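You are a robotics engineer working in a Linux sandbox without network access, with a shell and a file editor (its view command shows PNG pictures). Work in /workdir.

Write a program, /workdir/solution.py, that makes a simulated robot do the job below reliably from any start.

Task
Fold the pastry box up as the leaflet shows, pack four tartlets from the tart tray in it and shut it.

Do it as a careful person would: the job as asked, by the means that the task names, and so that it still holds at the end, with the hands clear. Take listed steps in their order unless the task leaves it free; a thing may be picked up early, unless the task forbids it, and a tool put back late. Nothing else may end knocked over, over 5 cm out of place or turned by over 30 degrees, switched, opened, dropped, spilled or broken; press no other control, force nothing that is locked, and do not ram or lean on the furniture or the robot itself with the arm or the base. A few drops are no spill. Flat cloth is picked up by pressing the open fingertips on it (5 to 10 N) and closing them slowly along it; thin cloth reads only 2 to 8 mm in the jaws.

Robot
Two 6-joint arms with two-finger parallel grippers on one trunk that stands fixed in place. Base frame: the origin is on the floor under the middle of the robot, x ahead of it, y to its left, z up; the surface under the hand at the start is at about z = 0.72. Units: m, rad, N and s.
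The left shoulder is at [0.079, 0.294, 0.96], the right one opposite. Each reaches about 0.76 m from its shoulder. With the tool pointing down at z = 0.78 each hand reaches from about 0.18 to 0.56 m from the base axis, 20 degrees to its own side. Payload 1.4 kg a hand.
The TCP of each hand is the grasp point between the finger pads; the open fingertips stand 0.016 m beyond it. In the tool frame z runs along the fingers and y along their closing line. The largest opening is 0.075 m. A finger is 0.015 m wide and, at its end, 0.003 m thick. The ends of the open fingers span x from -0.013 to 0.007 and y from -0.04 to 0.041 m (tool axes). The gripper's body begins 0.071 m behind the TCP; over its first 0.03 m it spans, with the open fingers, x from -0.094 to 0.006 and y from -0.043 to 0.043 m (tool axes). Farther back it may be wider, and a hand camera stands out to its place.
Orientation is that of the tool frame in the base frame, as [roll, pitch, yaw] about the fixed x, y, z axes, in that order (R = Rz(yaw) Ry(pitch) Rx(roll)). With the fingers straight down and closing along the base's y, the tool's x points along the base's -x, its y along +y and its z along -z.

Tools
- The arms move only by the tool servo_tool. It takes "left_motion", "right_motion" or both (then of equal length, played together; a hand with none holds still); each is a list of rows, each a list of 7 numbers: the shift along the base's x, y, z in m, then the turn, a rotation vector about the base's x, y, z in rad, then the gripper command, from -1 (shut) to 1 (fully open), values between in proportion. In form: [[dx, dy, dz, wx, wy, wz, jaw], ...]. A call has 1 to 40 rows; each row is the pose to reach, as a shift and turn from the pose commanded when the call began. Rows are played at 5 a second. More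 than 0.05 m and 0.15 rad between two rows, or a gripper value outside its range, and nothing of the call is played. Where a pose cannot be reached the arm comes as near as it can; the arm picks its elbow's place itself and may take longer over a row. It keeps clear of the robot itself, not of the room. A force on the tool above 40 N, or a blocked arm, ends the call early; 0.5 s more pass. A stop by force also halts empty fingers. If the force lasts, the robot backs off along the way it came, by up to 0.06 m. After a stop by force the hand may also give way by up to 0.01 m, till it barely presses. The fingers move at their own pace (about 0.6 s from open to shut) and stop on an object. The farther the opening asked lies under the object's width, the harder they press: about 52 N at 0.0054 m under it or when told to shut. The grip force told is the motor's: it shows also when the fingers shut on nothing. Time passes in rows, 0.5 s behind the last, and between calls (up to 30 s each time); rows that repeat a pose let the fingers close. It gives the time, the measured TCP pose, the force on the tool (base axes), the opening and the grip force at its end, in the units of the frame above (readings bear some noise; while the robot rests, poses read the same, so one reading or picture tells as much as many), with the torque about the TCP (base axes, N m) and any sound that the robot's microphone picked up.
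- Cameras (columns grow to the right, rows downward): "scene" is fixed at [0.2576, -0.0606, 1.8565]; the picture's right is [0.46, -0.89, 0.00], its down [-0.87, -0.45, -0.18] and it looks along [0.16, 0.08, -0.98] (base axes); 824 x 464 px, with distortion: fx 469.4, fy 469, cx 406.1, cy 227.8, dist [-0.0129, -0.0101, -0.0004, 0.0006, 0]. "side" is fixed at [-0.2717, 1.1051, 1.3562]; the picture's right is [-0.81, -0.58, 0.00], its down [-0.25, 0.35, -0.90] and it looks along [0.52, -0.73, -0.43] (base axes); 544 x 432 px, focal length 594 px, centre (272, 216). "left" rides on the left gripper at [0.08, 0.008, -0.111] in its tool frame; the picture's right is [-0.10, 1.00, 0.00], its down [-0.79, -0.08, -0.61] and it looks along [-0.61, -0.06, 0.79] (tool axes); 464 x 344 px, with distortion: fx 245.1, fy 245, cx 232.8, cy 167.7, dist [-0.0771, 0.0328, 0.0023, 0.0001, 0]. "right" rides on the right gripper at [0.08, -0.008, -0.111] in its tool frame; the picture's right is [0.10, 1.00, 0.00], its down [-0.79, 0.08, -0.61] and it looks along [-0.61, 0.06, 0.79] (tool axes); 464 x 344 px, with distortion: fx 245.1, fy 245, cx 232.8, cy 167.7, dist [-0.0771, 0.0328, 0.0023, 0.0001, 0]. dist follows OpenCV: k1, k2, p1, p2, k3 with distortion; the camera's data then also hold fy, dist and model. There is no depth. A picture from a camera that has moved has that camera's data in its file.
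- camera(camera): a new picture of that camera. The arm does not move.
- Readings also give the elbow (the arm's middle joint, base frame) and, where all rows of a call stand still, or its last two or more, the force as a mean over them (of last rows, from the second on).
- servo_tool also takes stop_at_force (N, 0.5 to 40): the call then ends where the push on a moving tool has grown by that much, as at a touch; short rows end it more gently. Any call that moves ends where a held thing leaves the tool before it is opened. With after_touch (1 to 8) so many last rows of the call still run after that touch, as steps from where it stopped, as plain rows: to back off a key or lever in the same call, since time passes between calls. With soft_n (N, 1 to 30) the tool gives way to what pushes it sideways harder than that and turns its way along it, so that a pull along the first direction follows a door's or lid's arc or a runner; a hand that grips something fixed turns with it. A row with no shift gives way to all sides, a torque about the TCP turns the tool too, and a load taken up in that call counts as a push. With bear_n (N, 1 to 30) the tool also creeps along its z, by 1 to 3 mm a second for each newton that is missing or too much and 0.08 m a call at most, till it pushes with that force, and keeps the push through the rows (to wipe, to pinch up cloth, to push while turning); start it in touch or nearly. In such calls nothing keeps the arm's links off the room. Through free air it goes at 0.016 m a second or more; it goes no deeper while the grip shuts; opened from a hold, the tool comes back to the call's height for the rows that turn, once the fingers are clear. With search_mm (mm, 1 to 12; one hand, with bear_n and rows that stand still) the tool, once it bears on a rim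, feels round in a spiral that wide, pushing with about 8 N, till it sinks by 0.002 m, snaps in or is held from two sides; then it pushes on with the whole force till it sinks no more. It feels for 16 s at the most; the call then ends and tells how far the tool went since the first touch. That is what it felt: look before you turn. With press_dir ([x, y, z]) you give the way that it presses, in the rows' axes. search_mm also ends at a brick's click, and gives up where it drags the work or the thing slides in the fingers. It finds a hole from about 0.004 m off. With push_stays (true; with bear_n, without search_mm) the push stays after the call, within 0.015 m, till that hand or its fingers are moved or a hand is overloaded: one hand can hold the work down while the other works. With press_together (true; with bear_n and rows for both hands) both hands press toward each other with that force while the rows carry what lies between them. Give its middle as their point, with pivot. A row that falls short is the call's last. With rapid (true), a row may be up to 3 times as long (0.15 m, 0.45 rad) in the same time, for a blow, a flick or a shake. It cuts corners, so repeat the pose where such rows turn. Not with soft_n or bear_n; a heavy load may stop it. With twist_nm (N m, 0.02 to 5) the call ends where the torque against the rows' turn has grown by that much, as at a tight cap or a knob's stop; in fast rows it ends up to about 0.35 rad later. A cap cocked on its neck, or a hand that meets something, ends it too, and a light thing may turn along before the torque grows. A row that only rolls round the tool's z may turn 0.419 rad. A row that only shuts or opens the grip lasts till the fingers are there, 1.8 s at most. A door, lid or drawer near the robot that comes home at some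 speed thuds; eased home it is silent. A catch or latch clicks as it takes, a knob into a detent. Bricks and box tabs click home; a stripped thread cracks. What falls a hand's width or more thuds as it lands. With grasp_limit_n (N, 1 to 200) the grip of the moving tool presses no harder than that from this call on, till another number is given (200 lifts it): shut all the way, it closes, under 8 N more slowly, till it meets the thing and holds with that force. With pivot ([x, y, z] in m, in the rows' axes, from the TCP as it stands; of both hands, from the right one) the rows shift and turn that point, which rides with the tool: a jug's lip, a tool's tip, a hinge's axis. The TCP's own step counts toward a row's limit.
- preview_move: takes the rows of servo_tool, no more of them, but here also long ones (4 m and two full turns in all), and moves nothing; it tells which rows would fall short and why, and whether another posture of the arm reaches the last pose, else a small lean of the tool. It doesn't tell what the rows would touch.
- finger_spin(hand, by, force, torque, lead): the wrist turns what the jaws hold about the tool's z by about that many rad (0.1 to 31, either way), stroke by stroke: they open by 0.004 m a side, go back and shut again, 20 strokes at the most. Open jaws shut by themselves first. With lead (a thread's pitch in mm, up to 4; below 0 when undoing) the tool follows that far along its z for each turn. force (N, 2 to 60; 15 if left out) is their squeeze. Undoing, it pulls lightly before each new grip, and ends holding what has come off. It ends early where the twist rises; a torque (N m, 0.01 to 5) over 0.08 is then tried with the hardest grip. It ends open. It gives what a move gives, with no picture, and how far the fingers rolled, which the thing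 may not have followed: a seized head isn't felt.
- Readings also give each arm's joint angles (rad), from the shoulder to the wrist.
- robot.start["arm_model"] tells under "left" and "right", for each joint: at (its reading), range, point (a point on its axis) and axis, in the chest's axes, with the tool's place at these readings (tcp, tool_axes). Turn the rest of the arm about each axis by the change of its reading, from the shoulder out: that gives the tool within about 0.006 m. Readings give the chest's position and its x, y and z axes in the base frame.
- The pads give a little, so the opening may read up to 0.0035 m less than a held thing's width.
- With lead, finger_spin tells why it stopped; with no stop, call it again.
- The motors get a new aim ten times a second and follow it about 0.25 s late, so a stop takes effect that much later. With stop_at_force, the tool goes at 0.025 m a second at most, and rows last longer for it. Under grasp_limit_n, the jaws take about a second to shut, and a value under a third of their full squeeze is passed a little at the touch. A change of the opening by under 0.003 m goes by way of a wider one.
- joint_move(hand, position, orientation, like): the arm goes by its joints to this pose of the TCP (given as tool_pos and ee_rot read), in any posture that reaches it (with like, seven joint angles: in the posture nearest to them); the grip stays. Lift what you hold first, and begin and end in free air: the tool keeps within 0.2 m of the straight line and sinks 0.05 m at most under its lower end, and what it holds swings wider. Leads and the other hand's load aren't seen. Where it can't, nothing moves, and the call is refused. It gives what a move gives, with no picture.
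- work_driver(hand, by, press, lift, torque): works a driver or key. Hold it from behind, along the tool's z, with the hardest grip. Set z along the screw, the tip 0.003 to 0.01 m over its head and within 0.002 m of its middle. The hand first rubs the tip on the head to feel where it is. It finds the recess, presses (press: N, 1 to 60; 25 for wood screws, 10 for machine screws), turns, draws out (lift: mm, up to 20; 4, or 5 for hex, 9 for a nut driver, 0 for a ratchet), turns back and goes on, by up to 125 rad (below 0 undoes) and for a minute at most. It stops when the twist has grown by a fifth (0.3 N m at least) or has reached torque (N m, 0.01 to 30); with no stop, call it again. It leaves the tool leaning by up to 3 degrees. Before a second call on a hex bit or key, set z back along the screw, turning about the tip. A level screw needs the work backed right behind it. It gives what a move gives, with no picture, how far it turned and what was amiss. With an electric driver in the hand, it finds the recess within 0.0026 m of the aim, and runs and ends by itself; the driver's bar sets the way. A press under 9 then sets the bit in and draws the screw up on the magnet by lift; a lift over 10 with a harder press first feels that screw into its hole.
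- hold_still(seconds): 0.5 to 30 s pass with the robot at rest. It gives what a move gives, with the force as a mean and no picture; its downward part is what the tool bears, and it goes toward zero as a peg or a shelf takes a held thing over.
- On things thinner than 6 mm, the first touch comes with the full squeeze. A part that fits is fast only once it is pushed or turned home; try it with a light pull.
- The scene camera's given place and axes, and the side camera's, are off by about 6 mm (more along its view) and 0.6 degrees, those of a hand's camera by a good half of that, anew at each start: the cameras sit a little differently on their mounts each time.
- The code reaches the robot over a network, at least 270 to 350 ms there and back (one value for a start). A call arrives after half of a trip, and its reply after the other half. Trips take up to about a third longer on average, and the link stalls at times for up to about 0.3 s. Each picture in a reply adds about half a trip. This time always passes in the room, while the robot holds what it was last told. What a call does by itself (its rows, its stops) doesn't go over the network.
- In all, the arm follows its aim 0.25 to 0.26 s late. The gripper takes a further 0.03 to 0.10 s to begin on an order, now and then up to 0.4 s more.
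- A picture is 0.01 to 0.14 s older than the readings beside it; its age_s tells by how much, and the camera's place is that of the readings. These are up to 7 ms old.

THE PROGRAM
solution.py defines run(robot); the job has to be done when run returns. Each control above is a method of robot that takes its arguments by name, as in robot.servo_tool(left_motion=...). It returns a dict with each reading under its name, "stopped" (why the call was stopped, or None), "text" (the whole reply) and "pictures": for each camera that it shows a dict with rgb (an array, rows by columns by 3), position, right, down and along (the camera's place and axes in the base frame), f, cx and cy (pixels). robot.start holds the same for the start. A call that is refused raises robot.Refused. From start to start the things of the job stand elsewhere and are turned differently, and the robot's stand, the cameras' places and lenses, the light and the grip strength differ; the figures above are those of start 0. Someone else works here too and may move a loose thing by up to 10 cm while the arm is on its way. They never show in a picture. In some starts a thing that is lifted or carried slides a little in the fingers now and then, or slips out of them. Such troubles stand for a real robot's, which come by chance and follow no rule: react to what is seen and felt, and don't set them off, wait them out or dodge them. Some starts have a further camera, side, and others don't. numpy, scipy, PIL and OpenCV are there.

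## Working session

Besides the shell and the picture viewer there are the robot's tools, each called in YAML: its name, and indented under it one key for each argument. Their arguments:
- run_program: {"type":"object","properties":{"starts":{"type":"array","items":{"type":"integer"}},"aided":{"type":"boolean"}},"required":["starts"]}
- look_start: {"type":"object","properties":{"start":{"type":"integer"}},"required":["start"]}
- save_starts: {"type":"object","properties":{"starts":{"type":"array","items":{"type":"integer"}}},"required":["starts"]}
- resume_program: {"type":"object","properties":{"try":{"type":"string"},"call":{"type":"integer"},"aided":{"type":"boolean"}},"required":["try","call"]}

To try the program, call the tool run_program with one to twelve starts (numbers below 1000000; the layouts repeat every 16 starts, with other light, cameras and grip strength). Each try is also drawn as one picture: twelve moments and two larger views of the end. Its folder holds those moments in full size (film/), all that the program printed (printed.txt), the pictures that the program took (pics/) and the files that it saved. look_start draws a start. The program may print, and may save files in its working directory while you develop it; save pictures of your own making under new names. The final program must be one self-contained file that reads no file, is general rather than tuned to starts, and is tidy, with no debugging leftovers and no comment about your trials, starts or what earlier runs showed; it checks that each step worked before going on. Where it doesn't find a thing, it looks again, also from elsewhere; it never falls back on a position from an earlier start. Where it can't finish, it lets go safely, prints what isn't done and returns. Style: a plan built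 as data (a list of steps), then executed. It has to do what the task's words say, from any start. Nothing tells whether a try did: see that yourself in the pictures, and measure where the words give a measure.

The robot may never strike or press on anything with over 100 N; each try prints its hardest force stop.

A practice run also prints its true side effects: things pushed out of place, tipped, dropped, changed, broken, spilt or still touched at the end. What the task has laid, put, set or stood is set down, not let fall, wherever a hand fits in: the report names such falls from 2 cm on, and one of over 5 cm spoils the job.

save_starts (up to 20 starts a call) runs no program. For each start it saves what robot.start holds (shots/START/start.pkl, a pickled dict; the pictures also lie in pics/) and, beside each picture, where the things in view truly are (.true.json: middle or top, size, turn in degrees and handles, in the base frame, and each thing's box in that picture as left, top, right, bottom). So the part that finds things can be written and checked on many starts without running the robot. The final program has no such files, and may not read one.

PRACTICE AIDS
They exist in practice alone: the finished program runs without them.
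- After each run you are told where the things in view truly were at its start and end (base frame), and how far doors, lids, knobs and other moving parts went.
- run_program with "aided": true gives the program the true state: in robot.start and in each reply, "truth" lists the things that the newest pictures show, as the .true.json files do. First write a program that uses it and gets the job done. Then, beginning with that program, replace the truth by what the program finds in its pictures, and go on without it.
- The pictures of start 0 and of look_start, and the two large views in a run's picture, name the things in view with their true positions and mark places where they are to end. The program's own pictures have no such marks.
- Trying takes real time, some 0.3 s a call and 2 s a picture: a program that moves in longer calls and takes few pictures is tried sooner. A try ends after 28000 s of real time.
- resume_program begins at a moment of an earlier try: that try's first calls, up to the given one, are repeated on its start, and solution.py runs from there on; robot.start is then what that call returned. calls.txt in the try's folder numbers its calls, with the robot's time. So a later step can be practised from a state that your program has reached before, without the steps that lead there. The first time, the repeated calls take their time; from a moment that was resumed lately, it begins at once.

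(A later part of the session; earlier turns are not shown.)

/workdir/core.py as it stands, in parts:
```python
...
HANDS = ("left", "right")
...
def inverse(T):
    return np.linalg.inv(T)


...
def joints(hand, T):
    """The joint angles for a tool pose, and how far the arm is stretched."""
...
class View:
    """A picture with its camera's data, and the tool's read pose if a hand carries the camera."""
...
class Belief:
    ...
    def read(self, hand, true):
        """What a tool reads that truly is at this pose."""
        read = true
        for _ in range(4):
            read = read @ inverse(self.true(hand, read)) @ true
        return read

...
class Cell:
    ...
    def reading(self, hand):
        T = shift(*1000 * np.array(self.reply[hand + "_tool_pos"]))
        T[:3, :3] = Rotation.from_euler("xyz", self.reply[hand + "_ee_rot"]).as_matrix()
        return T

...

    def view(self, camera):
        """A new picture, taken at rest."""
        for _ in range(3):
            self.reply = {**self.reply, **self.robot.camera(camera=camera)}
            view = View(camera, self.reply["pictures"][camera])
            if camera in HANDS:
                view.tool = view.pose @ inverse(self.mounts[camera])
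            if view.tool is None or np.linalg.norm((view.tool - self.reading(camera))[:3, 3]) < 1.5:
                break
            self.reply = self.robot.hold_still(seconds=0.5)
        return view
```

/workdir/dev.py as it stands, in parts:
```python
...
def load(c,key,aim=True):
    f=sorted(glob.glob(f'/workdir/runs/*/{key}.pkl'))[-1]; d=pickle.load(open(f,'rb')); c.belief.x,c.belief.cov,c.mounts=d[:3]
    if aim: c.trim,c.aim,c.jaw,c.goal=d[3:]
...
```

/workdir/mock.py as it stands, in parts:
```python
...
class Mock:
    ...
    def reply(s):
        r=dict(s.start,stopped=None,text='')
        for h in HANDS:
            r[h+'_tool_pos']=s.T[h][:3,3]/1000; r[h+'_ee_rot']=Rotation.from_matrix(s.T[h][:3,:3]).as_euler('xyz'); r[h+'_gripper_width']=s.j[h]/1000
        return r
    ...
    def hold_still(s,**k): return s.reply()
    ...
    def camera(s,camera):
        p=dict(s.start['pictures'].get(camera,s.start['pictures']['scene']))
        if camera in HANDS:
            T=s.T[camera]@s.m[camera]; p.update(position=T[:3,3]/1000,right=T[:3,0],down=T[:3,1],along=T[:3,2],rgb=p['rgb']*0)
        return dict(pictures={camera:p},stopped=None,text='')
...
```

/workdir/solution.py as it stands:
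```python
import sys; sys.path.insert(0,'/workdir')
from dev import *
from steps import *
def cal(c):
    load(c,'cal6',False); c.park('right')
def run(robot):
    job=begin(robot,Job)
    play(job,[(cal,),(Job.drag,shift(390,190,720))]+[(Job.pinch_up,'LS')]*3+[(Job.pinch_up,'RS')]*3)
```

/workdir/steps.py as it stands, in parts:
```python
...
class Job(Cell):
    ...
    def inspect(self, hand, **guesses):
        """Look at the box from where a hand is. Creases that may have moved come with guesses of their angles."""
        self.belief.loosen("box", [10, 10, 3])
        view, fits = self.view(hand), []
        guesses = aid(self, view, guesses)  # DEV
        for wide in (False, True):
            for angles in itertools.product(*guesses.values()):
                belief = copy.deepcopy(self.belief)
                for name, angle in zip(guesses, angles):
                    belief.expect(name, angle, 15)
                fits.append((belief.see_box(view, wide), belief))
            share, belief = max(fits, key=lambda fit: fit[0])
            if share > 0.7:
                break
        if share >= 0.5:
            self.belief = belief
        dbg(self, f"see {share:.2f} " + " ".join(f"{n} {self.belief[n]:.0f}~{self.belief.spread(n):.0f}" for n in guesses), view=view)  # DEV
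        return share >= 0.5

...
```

```bash
cd /workdir && cat dev.py mock.py fits.py
```

```text
import pickle,os,glob
from core import *
np.set_printoptions(precision=1,suppress=True,linewidth=220)
SH={'left side':'LS','right side':'RS','left front ear':'LFE','right front ear':'RFE','left back ear':'LBE','right back ear':'RBE','front wall':'FW','wall top':'WT','inner wall':'IW','back wall':'BW','lid':'LID','left lid wing':'LW','right lid wing':'RW','lid flap':'TUCK'}
f1=lambda v:' '.join('%.1f'%x for x in v)
f0=lambda v:' '.join('%.0f'%x for x in v)
LOG=[]
def truth(c):
    ang={}; box=None
    for t in c.reply.get('truth') or []:
        if t['name']=='pastry box': box=t
        elif 'now' in t and 'pastry' in t['name']: k=t['name'][11:]; ang[SH.get(k,k)]=t['now']
    return box,ang
def say(c,tag,*hands,pt=None):
    box,ang=truth(c); s=tag
    for h in hands:
        p=finger(0,0) if pt is None else pt
        LOG.append((h,c.aim[h],c.reading(h),c.reply[h+'_contact_force'],c.reply[h+'_ft_torque'],tag)); pickle.dump(LOG,open('log.pkl','wb'))
        s+=f" | {h[0]} {f1(apply(c.pose(h),p))} F {f0(c.force(h))} w{c.opening(h):.1f}"
        if c.reply[h+'_grip_force']>1.5: s+=f" g{c.reply[h+'_grip_force']:.0f}"
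    if box: s+=f" | box {f0(apply(inverse(c.belief.box()),1000*np.array(box['centre'])))} y{(box['yaw']-c.belief['box'][2]+180)%360-180:.0f} t{box['tilt']:.0f}"
    s+=' '+' '.join(f'{k}{v:.0f}' for k,v in ang.items() if abs(v)>0.9)
    snd=[l for l in c.reply['text'].split('\n') if not l.startswith(('left_','right_','time_s','chest','left joints','right joints','Pictures','pictures'))]
    snd=' '.join(l for l in snd if not l.startswith(('stops so far','taken','stopped'))).replace('approached as far as the arm can','').replace('; the commanded pose is now the measured one','')
    print(s,snd[:110])
    if 'out of reach' in c.reply['text'] and not getattr(c,'lax',0): raise SystemExit
def from_truth(c,box=True,spread=(8,8,3)):
    b,ang=truth(c)
    if box and b: c.belief.expect('box',[b['centre'][0]*1e3,b['centre'][1]*1e3,b['yaw']],spread)
    for k,v in ang.items(): c.belief.expect(k,v,0.3 if abs(v)<1 else 1)
def draw(c,view,name,sc=2):
    im=view.rgb[:,:,::-1]; im=(255*np.clip(im/np.percentile(im,99.5),0,1)**0.75).astype(np.uint8); im=cv2.resize(im,None,fx=sc,fy=sc,interpolation=cv2.INTER_CUBIC)
    F=inverse(c.belief.eye(view))@c.belief.panels()
    for p in view.pixels(on_panels(F,RIM_PANEL,RIM_POINT+[0,0,1.5])):
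        if abs(p).max()<2000: cv2.circle(im,tuple(((p+.5)*sc-.5).round().astype(int)),1,(255,0,0),-1)
    cv2.imwrite(name+'.png',im)
def look(c,h,wide=False,quiet=False):
    v=c.view(h); a=apply(c.pose(h),finger(0,0)) if h in HANDS else np.zeros(3)
    s=c.belief.see_box(v,wide)
    if not quiet: print('  look',h,'%.2f'%s,c.belief.debug['found'],'innov',f1(apply(c.pose(h),finger(0,0))-a) if h in HANDS else '','box',c.belief['box'])
    return v
def save(c,key): pickle.dump((c.belief.x,c.belief.cov,c.mounts,c.trim,c.aim,c.jaw,c.goal),open(f'{key}.pkl','wb'))
def load(c,key,aim=True):
    f=sorted(glob.glob(f'/workdir/runs/*/{key}.pkl'))[-1]; d=pickle.load(open(f,'rb')); c.belief.x,c.belief.cov,c.mounts=d[:3]
    if aim: c.trim,c.aim,c.jaw,c.goal=d[3:]
def natural(c,h,p):
    d=apply(inverse(c.belief.box()),shoulder(h))-p
    return np.degrees(np.arctan2(d[1],d[0]))
def reachable(c,h,p,heading,need=4):
    "least outward lean"
    a=natural(c,h,np.array(p,float))
    for lean in range(0,50,5):
        T=shift(*p)@turn(-lean*sin(a),lean*cos(a),0)@tool([0,0,0],heading)
        if margin(h,c.belief.box()@T)>need: break
    return T
def park(c,h):
    return inverse(c.belief.box())@tool([300,400 if h=='left' else -330,900],180)
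def calibrate(c):
    from_truth(c)
    c.move(right=[(park(c,'right'),75)])
    for h,views in (('left',[([0,0,150],180),([0,60,110],110),([0,-60,90],215),([-30,-40,50],150)]),('right',[([0,0,150],215),([0,-60,90],265),([0,-70,90],160),([20,-70,50],215)])):
        got=False
        for i,(p,head) in enumerate(views):
            T=reachable(c,h,p,head)
            c.move(**{h:[(T,75),T,T]},speed=200); v=c.view(h)
            if not got: got=c.belief.see_fingers(v,c.opening(h))
            a=apply(c.pose(h),finger(0,0)); s=c.belief.see_box(v,wide=i<2)
            print('cal',h[0],'%.2f'%s,c.belief.debug['found'],'innov',f1(apply(c.pose(h),finger(0,0))-a),got,'lag',c.lag(h))
        c.move(**{h:[park(c,h)]},speed=200)

def leaning(c,h,p,heading,lean,point=finger(0,0)):
    a=natural(c,h,np.array(p,float))
    return shift(*p)@turn(-lean*sin(a),lean*cos(a),0)@tool([0,0,0],heading,point=point)

_y=np.load('/workdir/col.npy')
def balls(h,T,j):
    F=list(links(h,joints(h,T)[0])); F[-1]=T; x=_y; P=[];R=[]
    def add(k,a,b,r,n,r2=None):
        u=np.linspace(0,1,n)[:,None]; P.append(apply(F[k],(1-u)*np.array(a)+u*np.array(b))); R.append(r+u[:,0]*((r if r2 is None else r2)-r))
    for s in(-1,1): add(4,[0,s*(j/2+3),8],[-40,s*(j/2+25),-55],8,4,8)
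    add(4,[x[8],-50,-85],[x[8],50,-85],8,4)
    add(4,[x[12],-x[13],x[14]],[x[12],x[13],x[14]],x[15],4)
    add(4,[-44,0,x[16]],[-44,0,x[17]],x[18],3)
    add(4,[x[19],0,x[20]],[x[21],0,x[22]],x[23],3,x[24])
    add(2,[x[25],0,x[26]],[x[27],0,x[28]],x[29],3,x[30])
    add(1,[30,0,50],[225,0,62],45,6,30)
    return np.concatenate(P),np.concatenate(R)
def arm_gap(A,B,ja=0,jb=0):
    P,R=balls('left',A,ja);Q,S=balls('right',B,jb); return (np.linalg.norm(P[:,None]-Q,axis=2)-R[:,None]-S).min()
def body_gap(h,T,j=0):
    P,R=balls(h,T,j); q=np.abs(P-[-200,0,788])-[364,450,88]
    return (np.linalg.norm(np.maximum(q,0),axis=1)+np.minimum(q.max(1),0)-R).min()

# ---- harness
class Counted:
    def __init__(s,robot,n): s.r=robot; s.n=n; s.start=robot.start; s.Refused=robot.Refused
    def __getattr__(s,k):
        f=getattr(s.r,k)
        def g(**kw):
            s.n+=1; r=f(**kw)
            if r.get('stopped'): print('  !!',s.n,r['stopped'][:90])
            return r
        return g
QUIET=[]
def dbg(c,tag,*hands,view=None,pt=None):
    n=getattr(c.robot,'n',0)
    if view is not None and not getattr(c,'mock',0): draw(c,view,f'fit{n:03d}')
    c.lax=1; say(c,f'{n} '+tag,*hands,pt=pt)
def begin(robot,cls):
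    "a fresh job, or the saved one of the moment that is resumed"
    t=robot.start['time_s']; job=cls.__new__(cls)
    if t<0.5:
        job.__init__(Counted(robot,0)); job.step=0; job.mock=type(robot).__name__=='Mock'; return job
    best=None
    for f in glob.glob('/workdir/runs/*/state_*.pkl'):
        d=pickle.load(open(f,'rb')); r=d['reply']
        e=abs(r['time_s']-t)/1000+sum(np.abs(np.array(r[h+'_tool_pos'])-robot.start[h+'_tool_pos']).sum() for h in HANDS)
        if best is None or e<best[0]-1e-9 or (abs(e-best[0])<1e-9 and f>best[1]): best=(e,f,d)
    e,f,d=best; print('resumed',f[14:],'%.4f'%e); n=d.pop('calls'); job.__dict__.update(d); job.robot=Counted(robot,n); job.mock=False; job.reply={**d['reply'],**robot.start}
    return job
def keep(job):
    d={k:v for k,v in job.__dict__.items() if k!='robot'}; d['reply']={k:v for k,v in job.reply.items() if k!='pictures'}; d['calls']=job.robot.n
    pickle.dump(d,open(f'state_{job.robot.n:04d}.pkl','wb'))
def play(job,plan,first=None):
    if first is not None: job.step=first
    while job.step<len(plan):
        f,*a=plan[job.step]; f(job,*a); job.step+=1
        job.reply=job.robot.hold_still(seconds=0.5); keep(job)
        say(job,f'== step {job.step-1} {f.__name__} {[x for x in a if isinstance(x,(str,int))]} call {job.robot.n} t{job.reply["time_s"]:.0f}')

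AID=True
def aid(c,view,guesses):
    box,ang=truth(c)
    if not c.mock: pickle.dump(dict(camera=view.camera,pic=c.reply['pictures'][view.camera],tool=view.tool,belief=c.belief,guesses=guesses,ang=ang,box=box,jaw=dict(c.jaw)),open(f'view{c.robot.n:03d}.pkl','wb'))
    if c.mock:
        for k,v in guesses.items(): c.belief.expect(k,v[-1],1)
        return {}
    if not AID: return guesses
    for k,v in ang.items(): c.belief.expect(k,v,0.3 if abs(v)<1 else 1)
    for k in guesses:
        if k not in ang: print('   no truth for',k)
    return {k:v for k,v in guesses.items() if k not in ang}
# dry run of solution.py on a kinematic stand-in: python3 mock.py START
import sys,pickle,importlib,os,tempfile
sys.path.insert(0,'/workdir')
import dev
from core import *
import core
class Mock:
    class Refused(Exception): pass
    def __init__(s,n):
        s.start=pickle.load(open(f'/workdir/shots/{n}/start.pkl','rb'))
        import json,glob
        s.start['truth']=json.load(open(glob.glob(f'/workdir/shots/{n}/pics/*scene*.true.json')[0]))['things']
        c=Cell(s); s.T=dict(c.aim); s.m=c.mounts; s.j={h:75 for h in HANDS}; s.n=0; s.rows=0
    def reply(s):
        r=dict(s.start,stopped=None,text='')
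        for h in HANDS:
            r[h+'_tool_pos']=s.T[h][:3,3]/1000; r[h+'_ee_rot']=Rotation.from_matrix(s.T[h][:3,:3]).as_euler('xyz'); r[h+'_gripper_width']=s.j[h]/1000
        return r
    def servo_tool(s,**kw):
        s.n+=1; A=dict(s.T); worst={}
        n=max(len(kw.get(h+'_motion',[])) for h in HANDS); s.rows+=n
        for i in range(n):
            for h in HANDS:
                if h+'_motion' in kw:
                    r=kw[h+'_motion'][i]; T=turn(*np.degrees(r[3:6]))@A[h]; T[:3,3]=A[h][:3,3]+1000*np.array(r[:3]); s.T[h]=T; s.j[h]=(r[6]+1)*37.5
                    worst['reach '+h]=min(worst.get('reach '+h,99),margin(h,T))
                    worst['body '+h]=min(worst.get('body '+h,99),dev.body_gap(h,T,s.j[h])-8)
            worst['arms']=min(worst.get('arms',99),dev.arm_gap(s.T['left'],s.T['right'],s.j['left'],s.j['right'])-8)
        bad={k:round(v) for k,v in worst.items() if v<0}
        if bad:
            import traceback
            ln=[f.lineno for f in traceback.extract_stack() if f.filename.endswith(('solution.py','steps.py'))]
            print('!! line',ln,bad,{h:joints(h,s.T[h])[0].round() for h in HANDS if 'reach '+h in bad},file=sys.stderr)
        return s.reply()
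    def hold_still(s,**k): return s.reply()
    def preview_move(s,**k): return dict(text='')
    def camera(s,camera):
        p=dict(s.start['pictures'].get(camera,s.start['pictures']['scene']))
        if camera in HANDS:
            T=s.T[camera]@s.m[camera]; p.update(position=T[:3,3]/1000,right=T[:3,0],down=T[:3,1],along=T[:3,2],rgb=p['rgb']*0)
        return dict(pictures={camera:p},stopped=None,text='')
if __name__=='__main__':
    import solution,io,contextlib
    for n in sys.argv[1:]:
        os.chdir(tempfile.mkdtemp()); m=Mock(int(n))
        buf=io.StringIO()
        with contextlib.redirect_stdout(buf): solution.run(m)
        print('\n'.join(l.split(' | ')[0] for l in buf.getvalue().split('\n') if 'choose' in l))
        print('start',n,'calls',m.n,'rows',m.rows)
import cv2,numpy as np,sys,glob,os
run=sorted(glob.glob('/workdir/runs/*'))[-1] if sys.argv[1]=='-' else glob.glob(f'/workdir/runs/{int(sys.argv[1]):03d}_*')[0]
fs=[f'{run}/fit{int(n):03d}.png' for n in sys.argv[4:]] or sorted(glob.glob(run+'/fit*.png'))
cols=int(sys.argv[2]); sc=float(sys.argv[3]); ims=[]
for f in fs:
    i=cv2.resize(cv2.imread(f),None,fx=sc,fy=sc,interpolation=cv2.INTER_AREA); cv2.putText(i,os.path.basename(f)[:-4],(3,14),0,0.5,(0,255,255),1); ims.append(i)
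h=max(i.shape[0] for i in ims); w=max(i.shape[1] for i in ims)
M=np.zeros(((len(ims)+cols-1)//cols*h,min(cols,len(ims))*w,3),np.uint8)
for k,i in enumerate(ims): M[k//cols*h:k//cols*h+i.shape[0],k%cols*w:k%cols*w+i.shape[1]]=i
cv2.imwrite('/workdir/v/a.png',M); print(len(ims),M.shape)
```

View /workdir/start0/pics/000_scene.png

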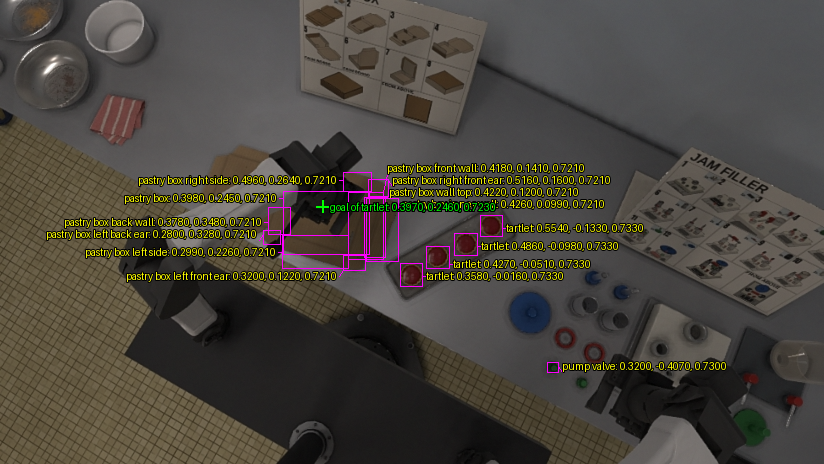

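```bash
cd /workdir && ls runs | tail -8 && cat runs/043*/printed.txt | cut -c1-170 | tail -60; cat runs/044*/printed.txt | cut -c1-170 | tail -30
```

```text
037_start6
038_start6
039_start6
040_start6
041_start6
042_start6
043_start6
044_start6
resumed 039_start6/state_0008.pkl 0.0020
choose ('left', 48, 270, 0, 0) slack 7
10 see 0.82  | box 15 -8 1 y-2 t0  
17 closed | l -104.5 2.2 -2.7 F -1 -0 24 w41.8 g21 | box 14 -8 1 y-2 t0  
18 rolled 10 | l -94.1 3.4 0.3 F -0 -0 20 w20.9 | box 11 -8 1 y-2 t0  
19 rolled 23 | l -83.1 3.9 -3.7 F -1 0 20 w0.2 g45 | box 8 -7 1 y-2 t0  
23 see 0.85 LS 10~9 | box 17 -5 2 y-1 t0  
== step 2 pinch_up ['LS'] call 24 t45 | box 17 -5 2 y-1 t0  
choose ('left', 48, 90, 0, 0) slack 6
26 see 0.61  | box 16 -4 2 y-1 t0  
31 closed | l -101.3 -0.7 -3.2 F -1 -1 25 w43.7 g22 | box 16 -4 1 y-1 t0  
32 rolled 11 | l -98.5 -1.1 0.3 F 0 -2 22 w24.9 | box 16 -5 2 y-1 t0 LS1 
33 rolled 24 | l -86.9 -0.2 -4.1 F -0 -0 20 w0.0 g45 | box 12 -7 2 y-2 t0 LS1 
37 see 0.86 LS 10~10 | box 18 -5 1 y-1 t0 LS1 
== step 3 pinch_up ['LS'] call 38 t72 | box 18 -5 1 y-1 t0 LS1 
choose ('left', 48, 90, 0, 0) slack 6
40 see 0.94  | box 18 -5 1 y-2 t0 LS1 
45 closed | l -100.5 -1.2 -3.1 F -2 -1 24 w41.6 g22 | box 17 -5 1 y-2 t0 LS1 
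46 rolled 11 | l -102.4 0.8 0.7 F 1 -4 23 w34.0 g18 | box 17 -5 1 y-2 t0 LS17 
47 rolled 25 | l -96.6 1.2 3.4 F -2 -0 24 w33.7 g23 | box 17 -5 1 y-2 t0 LS31 
48 rolled 39 | l -92.9 1.9 6.6 F 1 -2 15 w33.4 g21 | box 17 -5 1 y-2 t0 LS45 
49 rolled 48 | l -91.5 2.1 9.5 F 1 -0 14 w29.8 g22 | box 17 -5 1 y-2 t0 LS55 
  !! 50 stopped in row 2 (left hand): the held thing left the tool; the commanded pose is now the 
53 see 0.83 LS 59~15 | box 16 -8 1 y-2 t0 LS26 
== step 4 pinch_up ['LS'] call 54 t99 | box 16 -8 1 y-2 t0 LS26 
choose ('left', 48, 90, 0, 0) slack 24
56 see 0.87  | box 17 -8 1 y-2 t0 LS26 
63 closed | l 97.9 -3.8 -6.0 F 3 -0 19 w24.7 g4 | box 16 -7 2 y-2 t0 RFE1 RBE2 LS26 
64 rolled -12 | l 85.6 -6.2 -6.2 F 6 -1 14 w0.0 g41 | box 12 -7 2 y-2 t0 RFE1 RBE2 LS26 
65 rolled -25 | l 71.5 -4.0 1.6 F 4 -0 3 w0.0 g42 | box -6 -5 1 y-3 t0 RFE1 RBE1 LS26 
69 see 0.92 RS -1~3 | box 16 -7 1 y-2 t0 RFE1 LS26 RBE1 
== step 5 pinch_up ['RS'] call 70 t125 | box 16 -7 1 y-2 t0 RFE1 LS26 RBE1 
choose ('left', 48, 90, 0, 0) slack 31
72 see 0.91  | box 17 -8 1 y-2 t0 RBE1 RFE1 LS26 
79 closed | l 98.5 -5.0 -5.7 F 3 -1 17 w21.3 g3 | box 14 -7 1 y-2 t0 RBE1 RFE2 LS26 
80 rolled -12 | l 85.6 -5.9 -5.4 F 7 -1 14 w0.0 | box 8 -7 2 y-2 t0 RBE2 RFE1 LS26 
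81 rolled -25 | l 71.2 -3.0 2.2 F 4 -2 4 w0.0 | box -9 -5 1 y-3 t0 RBE1 RFE1 LS26 
85 see 0.92 RS 0~3 | box 15 -5 1 y-2 t0 RFE1 LS26 RBE1 
== step 6 pinch_up ['RS'] call 86 t155 | box 15 -5 1 y-2 t0 RFE1 LS26 RBE1 
choose ('left', 48, 90, 0, 0) slack 25
93 see 0.86  | box 17 -6 1 y-2 t0 RBE1 RFE1 LS26 
100 closed | l 97.1 -5.3 -5.6 F 4 -0 18 w11.7 g4 | box 13 -6 2 y-2 t0 RBE1 RFE1 LS26 
101 rolled -12 | l 81.7 -8.7 -4.5 F 7 -0 14 w0.0 g45 | box 1 -5 1 y-3 t0 RFE1 RBE1 LS26 
102 rolled -24 | l 69.8 -3.2 1.8 F 3 -1 5 w0.0 g45 | box -16 -1 1 y-3 t0 RFE1 RBE1 LS26 
106 see 0.91 RS -1~3 | box 14 -2 2 y-2 t0 RFE1 LS26 RBE1 
== step 7 pinch_up ['RS'] call 107 t191 | box 14 -2 2 y-2 t0 RFE1 LS26 RBE1 
31 felt -6.9 -7.3 | l -104.6 0.7 -3.2 F -2 0 16 w58.3 | box 15 -8 1 y-2 t0 LS7 
32 level -6.4 -5.0 | l -109.2 1.2 -5.4 F -1 0 22 w58.3 | box 15 -8 1 y-2 t0 LS7 
33 closed | l -101.1 1.7 -4.0 F -3 -0 23 w46.0 g12 | box 15 -8 1 y-2 t0 LS7 
34 rolled 8 | l -98.5 2.4 1.1 F -0 -0 20 w44.7 g14 | box 15 -8 1 y-2 t0 LS24 
35 rolled 21 | l -96.4 3.1 3.8 F 2 0 20 w33.5 g22 | box 19 -7 1 y-2 t0 LS29 
36 rolled 35 | l -92.8 3.7 5.9 F -3 2 16 w33.3 g20 | box 19 -7 1 y-2 t0 LS43 
37 rolled 47 | l -90.0 4.1 8.1 F -2 -0 14 w32.3 g20 | box 19 -7 1 y-2 t0 LS56 
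41 see 0.90  | box 14 -5 1 y-2 t0 LS26 
== step 3 pinch_up ['LS'] call 42 t67 | box 14 -5 1 y-2 t0 LS26 
choose ('left', 48, 270, 0, 0) slack 6
Traceback (most recent call last):
  File "solution.py", line 8, in run
    play(job,[(cal,),(Job.drag,shift(390,190,720))]+[(Job.pinch_up,'LS')]*3+[(Job.pinch_up,'RS')]*3)
    ~~~~^^^^^^^^^^^^^^^^^^^^^^^^^^^^^^^^^^^^^^^^^^^^^^^^^^^^^^^^^^^^^^^^^^^^^^^^^^^^^^^^^^^^^^^^^^^^
  File "/workdir/dev.py", line 127, in play
    f,*a=plan[job.step]; f(job,*a); job.step+=1
                         ~^^^^^^^^
  File "/workdir/steps.py", line 127, in pinch_up
    self.inspect(hand)
    ~~~~~~~~~~~~^^^^^^
  File "/workdir/steps.py", line 63, in inspect
    guesses = aid(self, view, guesses)  # DEV
  File "/workdir/dev.py", line 134, in aid
    if not c.mock: pickle.dump(dict(camera=view.camera,pic=c.reply['pictures'][view.camera],tool=view.tool,belief=c.belief,guesses=guesses,ang=ang,box=box,jaw=dict(c.jaw)
                                                           ~~~~~~~~~~~~~~~~~~~^^^^^^^^^^^^^
KeyError: 'left'
```

```bash
cd /workdir && python3 - <<'E'
s=open('core.py').read()
a=s.index('    def view(self, camera):')
s=s[:a]+'''    def view(self, camera):
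        """A new picture; it is taken again if the hand was still on its way."""
        for again in (True, False):
            self.reply = {**self.reply, **self.robot.camera(camera=camera)}
            view = View(camera, self.reply["pictures"][camera])
            if camera in HANDS:
                view.tool = view.pose @ inverse(self.mounts[camera])
                self.drift = np.linalg.norm((view.tool - self.reading(camera))[:3, 3])  # DEV
            if view.tool is None or not again or np.linalg.norm((view.tool - self.reading(camera))[:3, 3]) < 4:
                return view
            self.reply = self.robot.hold_still(seconds=0.5)
'''
open('core.py','w').write(s)
s=open('steps.py').read()
s=s.replace('f"see {share:.2f} "','f"see {share:.2f} d{self.drift:.1f} "')
open('steps.py','w').write(s)
E
python3 mock.py 6 2>&1 | head -30
```

```text
!! line [8, 133] {'body left': -5} {}
!! line [8, 133] {'body left': -8} {}
!! line [8, 137] {'body left': -6} {}
!! line [8, 133] {'body left': -5} {}
!! line [8, 133] {'body left': -8} {}
!! line [8, 137] {'body left': -6} {}
!! line [8, 133] {'body left': -5} {}
!! line [8, 133] {'body left': -8} {}
!! line [8, 137] {'body left': -6} {}
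choose ('left', 0) slack 31
choose ('left', 48, 90, 0, 0) slack 14
choose ('left', 48, 90, 0, 0) slack 14
choose ('left', 48, 90, 0, 0) slack 14
choose ('left', 48, 90, 0, 0) slack 26
choose ('left', 48, 90, 0, 0) slack 26
choose ('left', 48, 90, 0, 0) slack 26
start 6 calls 79 rows 245
```

resume_program:
  try: "039_start6"
  call: 8
  aided: true

```text
start 6: the program ran to its end; ended at 200 s after 118 calls; force stops 2, the hardest at 40 N; side effects: none; picture: runs/045_start6/film.png
truly, at the start (base frame, m): pastry box middle [0.465, 0.142, 0.721], turned -3.0 degrees; tartlet middle [0.422, -0.109, 0.733], turned -98.0 degrees; pastry box inside top [0.465, 0.144, 0.723], turned -3.0 degrees; tartlet middle [0.499, -0.111, 0.733], turned -75.0 degrees; tartlet middle [0.649, -0.132, 0.733], turned -29.0 degrees; tartlet middle [0.573, -0.13, 0.733], turned -52.0 degrees; pastry box left front ear middle [0.359, 0.042, 0.721], turned to 0.0 degrees (shut 90.0, open 0.0); pastry box left side middle [0.365, 0.148, 0.721], turned to 0.0 degrees (shut 90.0, open 0.0); pastry box inner wall middle [0.456, -0.006, 0.721], turned to 0.0 degrees (shut 90.0, open 0.0); pastry box wall top middle [0.457, 0.015, 0.721], turned to 0.0 degrees (shut 90.0, open 0.0); pastry box left back ear middle [0.371, 0.252, 0.721], turned to 0.0 degrees (shut 90.0, open 0.0); tart tray middle [0.536, -0.12, 0.724], turned -98.0 degrees; pastry box front wall middle [0.459, 0.037, 0.721], turned to -0.0 degrees (shut 90.0, open 0.0); pastry box back wall middle [0.47, 0.247, 0.721], turned to -0.0 degrees (shut 90.0, open 0.0); hopper lid middle [0.46, -0.407, 0.736], turned -90.0 degrees; pastry box right front ear middle [0.558, 0.031, 0.721], turned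 to 0.0 degrees (shut 90.0, open 0.0)
truly, at the end (base frame, m): pastry box middle [0.399, 0.178, 0.721], turned -9.0 degrees; tartlet middle [0.422, -0.109, 0.733], turned -98.0 degrees; pastry box inside top [0.4, 0.18, 0.723], turned -9.0 degrees; tartlet middle [0.499, -0.111, 0.733], turned -75.0 degrees; tartlet middle [0.649, -0.132, 0.733], turned -29.0 degrees; tartlet middle [0.573, -0.13, 0.733], turned -52.0 degrees; pastry box right side middle [0.498, 0.164, 0.725], turned to 11.1 degrees (shut 90.0, open 0.0); pastry box right front ear middle [0.482, 0.059, 0.725], turned to 0.4 degrees (shut 90.0, open 0.0); pastry box right back ear middle [0.513, 0.267, 0.725], turned to 0.6 degrees (shut 90.0, open 0.0); pastry box front wall middle [0.384, 0.074, 0.722], turned to 0.8 degrees (shut 90.0, open 0.0); pastry box back wall middle [0.415, 0.282, 0.722], turned to 0.0 degrees (shut 90.0, open 0.0); pastry box wall top middle [0.381, 0.053, 0.722], turned to -0.0 degrees (shut 90.0, open 0.0); pastry box inner wall middle [0.377, 0.031, 0.722], turned to -0.0 degrees (shut 90.0, open 0.0); pastry box left side middle [0.303, 0.193, 0.73], turned to 28.7 degrees (shut 90.0, open 0.0); pastry box left front ear middle [0.287, 0.088, 0.73], turned to 0.0 degrees (shut 90.0, open 0.0); pastry box left back ear middle [0.319, 0.296, 0.73], turned to 0.3 degrees (shut 90.0, open 0.0)
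truly, parts that move: pastry box left front ear turns from 90 (shut) to 0 (open) degrees: 0 at the start, 0 to 0 on the way, 0 at the end; pastry box left side turns from 90 (shut) to 0 (open) degrees: 0 at the start, 0 to 59.9 on the way, 28.7 at the end; pastry box inner wall turns from 90 (shut) to 0 (open) degrees: 0 at the start, 0 to 0 on the way, -0 at the end; pastry box wall top turns from 90 (shut) to 0 (open) degrees: 0 at the start, 0 to 0 on the way, -0 at the end; pastry box left back ear turns from 90 (shut) to 0 (open) degrees: 0 at the start, 0 to 0.3 on the way, 0.3 at the end; pastry box front wall turns from 90 (shut) to 0 (open) degrees: -0 at the start, -0 to 0.8 on the way, 0.8 at the end; pastry box back wall turns from 90 (shut) to 0 (open) degrees: -0 at the start, -0 to 2.1 on the way, 0 at the end; pastry box right front ear turns from 90 (shut) to 0 (open) degrees: 0 at the start, 0 to 0.5 on the way, 0.4 at the end
x 15 -8 1 y-2 t0 LS29 
77 closed | l 105.3 -1.5 -8.2 F 1 0 21 w39.8 g4 | box 16 -8 1 y-2 t0 LS29 
78 rolled -6 | l 93.1 -3.1 -5.3 F 2 -0 20 w17.6 | box 18 -9 1 y-2 t0 LS29 
79 rolled -19 | l 80.5 -2.9 -7.1 F 4 -2 20 w0.0 g10 | box 19 -9 1 y-1 t0 LS29 
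80 rolled -26 | l 86.5 -1.3 1.2 F 4 -2 5 w0.0 g10 | box 19 -9 1 y-1 t0 LS29 
84 see 0.95 d1.5  | box 16 -9 1 y-1 t0 LS29 
== step 5 pinch_up ['RS'] call 85 t143 | box 16 -9 1 y-1 t0 LS29 
choose ('left', 48, 90, 0, 0) slack 15
87 see 0.96 d1.3  | box 16 -9 1 y-1 t0 LS29 
92 felt -4.4 -0.7 | l 95.6 -1.8 -4.0 F 1 -0 17 w58.0 | box 16 -9 1 y-1 t0 LS29 
93 felt -8.2 8.0 | l 95.1 -0.8 -4.2 F -3 1 17 w58.0 | box 16 -9 1 y-1 t0 LS29 
94 level -4.2 4.4 | l 95.5 -2.4 -6.2 F 1 -1 21 w57.8 | box 16 -9 1 y-1 t0 LS29 
95 closed | l 95.1 -2.5 -7.9 F 6 -3 18 w44.5 g3 | box 18 -9 1 y-1 t0 LS29 
96 rolled -9 | l 91.3 -3.3 -2.4 F 7 -1 18 w43.6 g13 | box 18 -9 1 y-1 t0 RS15 LS29 
97 rolled -21 | l 79.9 -2.0 -2.1 F 1 -1 20 w21.3 | box 17 -9 1 y-1 t0 LS29 
98 rolled -34 | l 70.0 -2.5 -5.4 F 0 -2 17 w0.0 | box 19 -10 1 y-1 t0 LS29 
99 rolled -25 | l 76.2 -1.8 0.8 F -3 2 6 w0.0 | box 19 -10 1 y-1 t0 LS29 
103 see 0.96 d1.1  | box 16 -9 1 y-2 t0 LS29 
== step 6 pinch_up ['RS'] call 104 t169 | box 16 -9 1 y-2 t0 LS29 
choose ('left', 48, 90, 0, 0) slack 15
106 see 0.97 d1.5  | box 16 -9 1 y-2 t0 LS29 
  !! 112 stopped in row 2 (left hand): the force on the tool passed its limit at 40 N (the readings
112 felt 1.5 -0.9 | l 98.7 -0.6 1.9 F 0 1 0 w58.1 | box 16 -9 1 y-2 t0 LS29 
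113 felt -8.4 8.6 | l 96.9 -2.2 -4.1 F -1 1 20 w58.1 | box 16 -9 1 y-2 t0 LS29 
114 level -6.5 6.9 | l 98.3 -2.6 -6.0 F -1 -1 23 w57.3 | box 16 -9 1 y-2 t0 LS29 
115 closed | l 105.1 -2.0 -7.7 F 1 -0 21 w37.0 g3 | box 17 -9 2 y-2 t0 LS29 
116 rolled -7 | l 97.8 -3.0 -4.1 F 5 -1 20 w31.4 g16 | box 18 -9 1 y-2 t0 RS12 LS29 
117 rolled -21 | l 93.1 -4.7 0.1 F 5 -2 21 w31.3 g24 | box 18 -9 1 y-2 t0 RS26 LS29 
  !! 118 stopped in row 2 (left hand): the arm was blocked (hand on something outside); the command
118 rolled -39 | l 107.4 -1.8 21.1 F -1 -1 3 w24.5 | box 18 -9 1 y-2 t0 RS14 LS29 
119 rolled -40 | l 80.2 -6.4 -6.7 F -1 -2 21 w0.1 g10 | box 17 -8 11 y-2 t7 RS7 BW2 LS29 
120 rolled -30 | l 85.1 -4.6 -1.1 F -1 -0 10 w0.1 g10 | box 17 -8 11 y-2 t7 RS7 BW2 LS29 
121 rolled -25 | l 85.0 -5.1 -0.7 F 0 2 8 w0.1 g10 | box 17 -8 6 y-2 t3 RS7 LS29 
125 see 0.85 d1.5  | box 15 -8 1 y-2 t0 RS11 LS29 
== step 7 pinch_up ['RS'] call 126 t200 | box 15 -8 1 y-2 t0 RS11 LS29
```

```bash
cd /workdir && cat runs/045*/printed.txt | cut -c1-150 | head -48
```

```text
resumed 039_start6/state_0008.pkl 0.0020
choose ('left', 48, 270, 0, 0) slack 7
10 see 0.73 d1.5  | box 15 -7 1 y-2 t0  
16 felt -0.5 2.4 | l -106.6 2.3 0.7 F 1 -1 17 w58.2 | box 14 -8 1 y-2 t0  
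17 felt -6.2 -7.2 | l -105.4 2.5 -2.5 F -1 -0 14 w58.2 | box 14 -8 1 y-2 t0  
18 level -6.1 -5.0 | l -107.0 2.1 -3.6 F -3 0 22 w58.2 | box 14 -8 1 y-2 t0  
19 closed | l -101.6 1.6 -2.9 F -1 0 23 w45.1 g10 | box 14 -8 1 y-2 t0  
20 rolled 8 | l -99.3 3.9 2.0 F -0 1 18 w44.5 g13 | box 14 -8 1 y-2 t0 LS17 
21 rolled 21 | l -97.1 5.5 4.2 F -1 -1 18 w33.2 g6 | box 17 -6 1 y-2 t0 LS24 
22 rolled 34 | l -87.5 6.6 -3.5 F 0 2 15 w0.0 g9 | box 11 -5 2 y-2 t0 LS7 
23 rolled 27 | l -86.6 4.2 -0.7 F 1 -1 4 w0.0 g46 | box 11 -5 1 y-2 t0 LS7 
27 see 0.70 d1.6  | box 12 -8 1 y-2 t0 LS7 
== step 2 pinch_up ['LS'] call 28 t46 | box 12 -8 1 y-2 t0 LS7 
choose ('left', 48, 90, 0, 0) slack 4
30 see 0.57 d1.3  | box 16 -4 1 y-2 t0 LS7 
36 felt -2.0 2.1 | l -105.4 -1.7 -1.0 F 1 -0 20 w57.7 | box 16 -4 1 y-2 t0 LS7 
37 felt -7.0 -7.5 | l -101.8 -2.3 -3.2 F -2 -2 18 w57.7 | box 16 -4 1 y-2 t0 LS7 
38 level -5.4 -5.0 | l -104.1 -2.6 -4.0 F -1 -2 23 w57.7 | box 16 -4 1 y-2 t0 LS7 
39 closed | l -98.9 -2.4 -3.6 F -2 -0 25 w46.6 g16 | box 16 -4 1 y-2 t0 LS8 
40 rolled 8 | l -96.5 -1.2 1.1 F -1 -0 21 w45.7 g10 | box 16 -4 1 y-2 t0 LS25 
41 rolled 22 | l -94.6 -1.2 3.8 F -3 -0 14 w33.9 g4 | box 20 -5 1 y-1 t0 LS34 
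42 rolled 36 | l -90.5 0.1 6.2 F 1 -2 18 w33.0 g21 | box 20 -5 1 y-1 t0 LS48 
43 rolled 47 | l -88.4 0.2 8.5 F 1 -1 16 w30.7 g23 | box 20 -5 1 y-1 t0 LS60 
47 see 0.55 d1.3  | box 16 -6 1 y-1 t0 LS29 
== step 3 pinch_up ['LS'] call 48 t80 | box 16 -6 1 y-1 t0 LS29 
choose ('left', 48, 270, 0, 0) slack 7
50 see 0.71 d1.3  | box 15 -6 1 y-1 t0 LS29 
56 felt 72.1 -4.9 | l -101.4 6.8 54.6 F 1 -1 0 w57.9 | box 15 -6 1 y-1 t0 LS29 left hand out of reach, : row 1 (row 1: joint 6 at its end (1 is at the
57 felt 36.6 -5.1 | l -102.6 6.7 54.2 F 1 -0 0 w57.9 | box 15 -6 1 y-1 t0 LS29 left hand out of reach, : row 1 (row 1: joint 6 at its end (1 is at the
58 level -6.5 -5.2 | l -103.1 5.6 53.7 F 0 -1 0 w57.9 | box 15 -6 1 y-1 t0 LS29 left hand out of reach, : row 1 (row 1: joint 6 at its end (1 is at th
59 closed | l -103.4 5.1 54.0 F -1 1 0 w61.2 | box 15 -6 1 y-1 t0 LS29 left hand out of reach, : row 1 (row 1: joint 6 at its end (1 is at the shoulde
60 rolled -6 | l -103.5 5.1 53.8 F -3 1 0 w43.1 | box 15 -6 1 y-1 t0 LS29 left hand out of reach, : row 1 (row 1: joint 6 at its end (1 is at the shou
61 rolled -6 | l -102.9 3.1 54.2 F 3 -1 -1 w21.9 | box 15 -6 1 y-1 t0 LS29 left hand out of reach, : row 1 (row 1: joint 6 at its end (1 is at the sho
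62 rolled -6 | l -103.3 2.7 54.1 F 1 -0 0 w0.0 g30 | box 15 -6 1 y-1 t0 LS29 left hand out of reach, : row 1 (row 1: joint 6 at its end (1 is at the s
63 rolled -6 | l -104.4 2.6 52.8 F -2 1 1 w0.0 g29 | box 15 -6 1 y-1 t0 LS29 left hand out of reach, : row 1 (row 1: joint 6 at its end (1 is at the s
67 see 0.87 d1.5  | box 14 -9 1 y-2 t0 LS29 
== step 4 pinch_up ['LS'] call 68 t113 | box 14 -9 1 y-2 t0 LS29 
choose ('left', 48, 90, 0, 0) slack 13
70 see 0.96 d1.7  | box 15 -8 1 y-2 t0 LS29 
  !! 74 stopped in row 2 (left hand): the force on the tool passed its limit at 40 N (the readings
74 felt 1.1 -1.3 | l 98.3 -0.1 1.8 F 0 -0 -0 w57.9 | box 16 -8 1 y-2 t0 LS29 
75 felt -8.8 8.2 | l 96.9 -2.3 -4.6 F 2 -0 18 w57.9 | box 15 -8 1 y-2 t0 LS29 
76 level -6.5 7.0 | l 97.0 -1.1 -7.3 F 2 -1 21 w57.2 | box 15 -8 1 y-2 t0 LS29 
77 closed | l 105.3 -1.5 -8.2 F 1 0 21 w39.8 g4 | box 16 -8 1 y-2 t0 LS29 
78 rolled -6 | l 93.1 -3.1 -5.3 F 2 -0 20 w17.6 | box 18 -9 1 y-2 t0 LS29 
79 rolled -19 | l 80.5 -2.9 -7.1 F 4 -2 20 w0.0 g10 | box 19 -9 1 y-1 t0 LS29 
80 rolled -26 | l 86.5 -1.3 1.2 F 4 -2 5 w0.0 g10 | box 19 -9 1 y-1 t0 LS29 
84 see 0.95 d1.5  | box 16 -9 1 y-1 t0 LS29 
```

```bash
cd /workdir && ls runs/045_start6 | head -40 | tr '\n' ' '; sed -n 48,58p runs/045_start6/calls.txt | cut -c1-400; python3 - <<'E'
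import pickle,numpy as np
from core import *
np.set_printoptions(precision=1,suppress=True,linewidth=200)
for n in (28,48,68):
    d=pickle.load(open(f'runs/045_start6/state_{n:04d}.pkl','rb')); r=d['reply']
    print(np.degrees(r['left_joint angles']) if 'left_joint angles' in r else list(r), joints('left',d['aim']['left'])[0])
for h,a,q,F,T,tag in pickle.load(open('runs/045_start6/log.pkl','rb'))[14:20]:
    print(tag,joints(h,a)[0],joints(h,q)[0])
E
```

```text
calls.txt film film.png fit010.png fit027.png fit030.png fit047.png fit050.png fit067.png fit070.png fit084.png fit087.png fit103.png fit106.png fit125.png log.pkl pics printed.txt solution.py state_0028.pkl state_0048.pkl state_0068.pkl state_0085.pkl state_0104.pkl state_0126.pkl view010.pkl view027.pkl view030.pkl view047.pkl view050.pkl view067.pkl view070.pkl view084.pkl view087.pkl view103.pkl view106.pkl view125.pkl 48 79.9 s hold_still
49 81.6 s servo_tool
50 82.0 s camera
51 85.1 s servo_tool
52 86.2 s servo_tool
53 87.3 s servo_tool
54 88.4 s servo_tool
55 89.6 s servo_tool
56 90.7 s servo_tool
57 91.8 s servo_tool
58 92.9 s servo_tool
[ 16.1  17.1   0.  129.9  28.6  89.7  99.3] [-16.1  16.8 130.1  28.2  90.  -99.3]
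[ 25.4  61.1   0.   72.9  81.2  76.3 -77.4] [-25.4  61.   73.   81.1  76.3  77.4]
[ 16.1  17.4   0.  128.9  29.   89.8  99.5] [-15.9  17.2 129.4  28.3  89.9 -99.6]
42 rolled 36 [-27.3  58.9  91.7  50.3  77.2  76. ] [-27.5  54.9  91.3  63.3  78.2  73.6]
43 rolled 47 [-25.9  69.9  74.8  66.3  75.9  79.7] [-26.1  66.4  75.1  79.6  76.2  77. ]
56 felt 72.1 -4.9 [-36.4  46.1  96.6  73.9  93.6 117.8] [-36.4  46.1  96.6  73.9  93.6 117.8]
57 felt 36.6 -5.1 [-36.6  45.9  97.1  73.6  93.7 117.7] [-36.6  45.9  97.1  73.6  93.7 117.7]
58 level -6.5 -5.2 [-36.9  46.   97.1  73.5  93.7 117.7] [-36.9  46.   97.1  73.5  93.7 117.7]
59 closed [-37.2  45.7  97.5  73.2  94.  117.8] [-37.2  45.7  97.5  73.2  94.  117.8]
```

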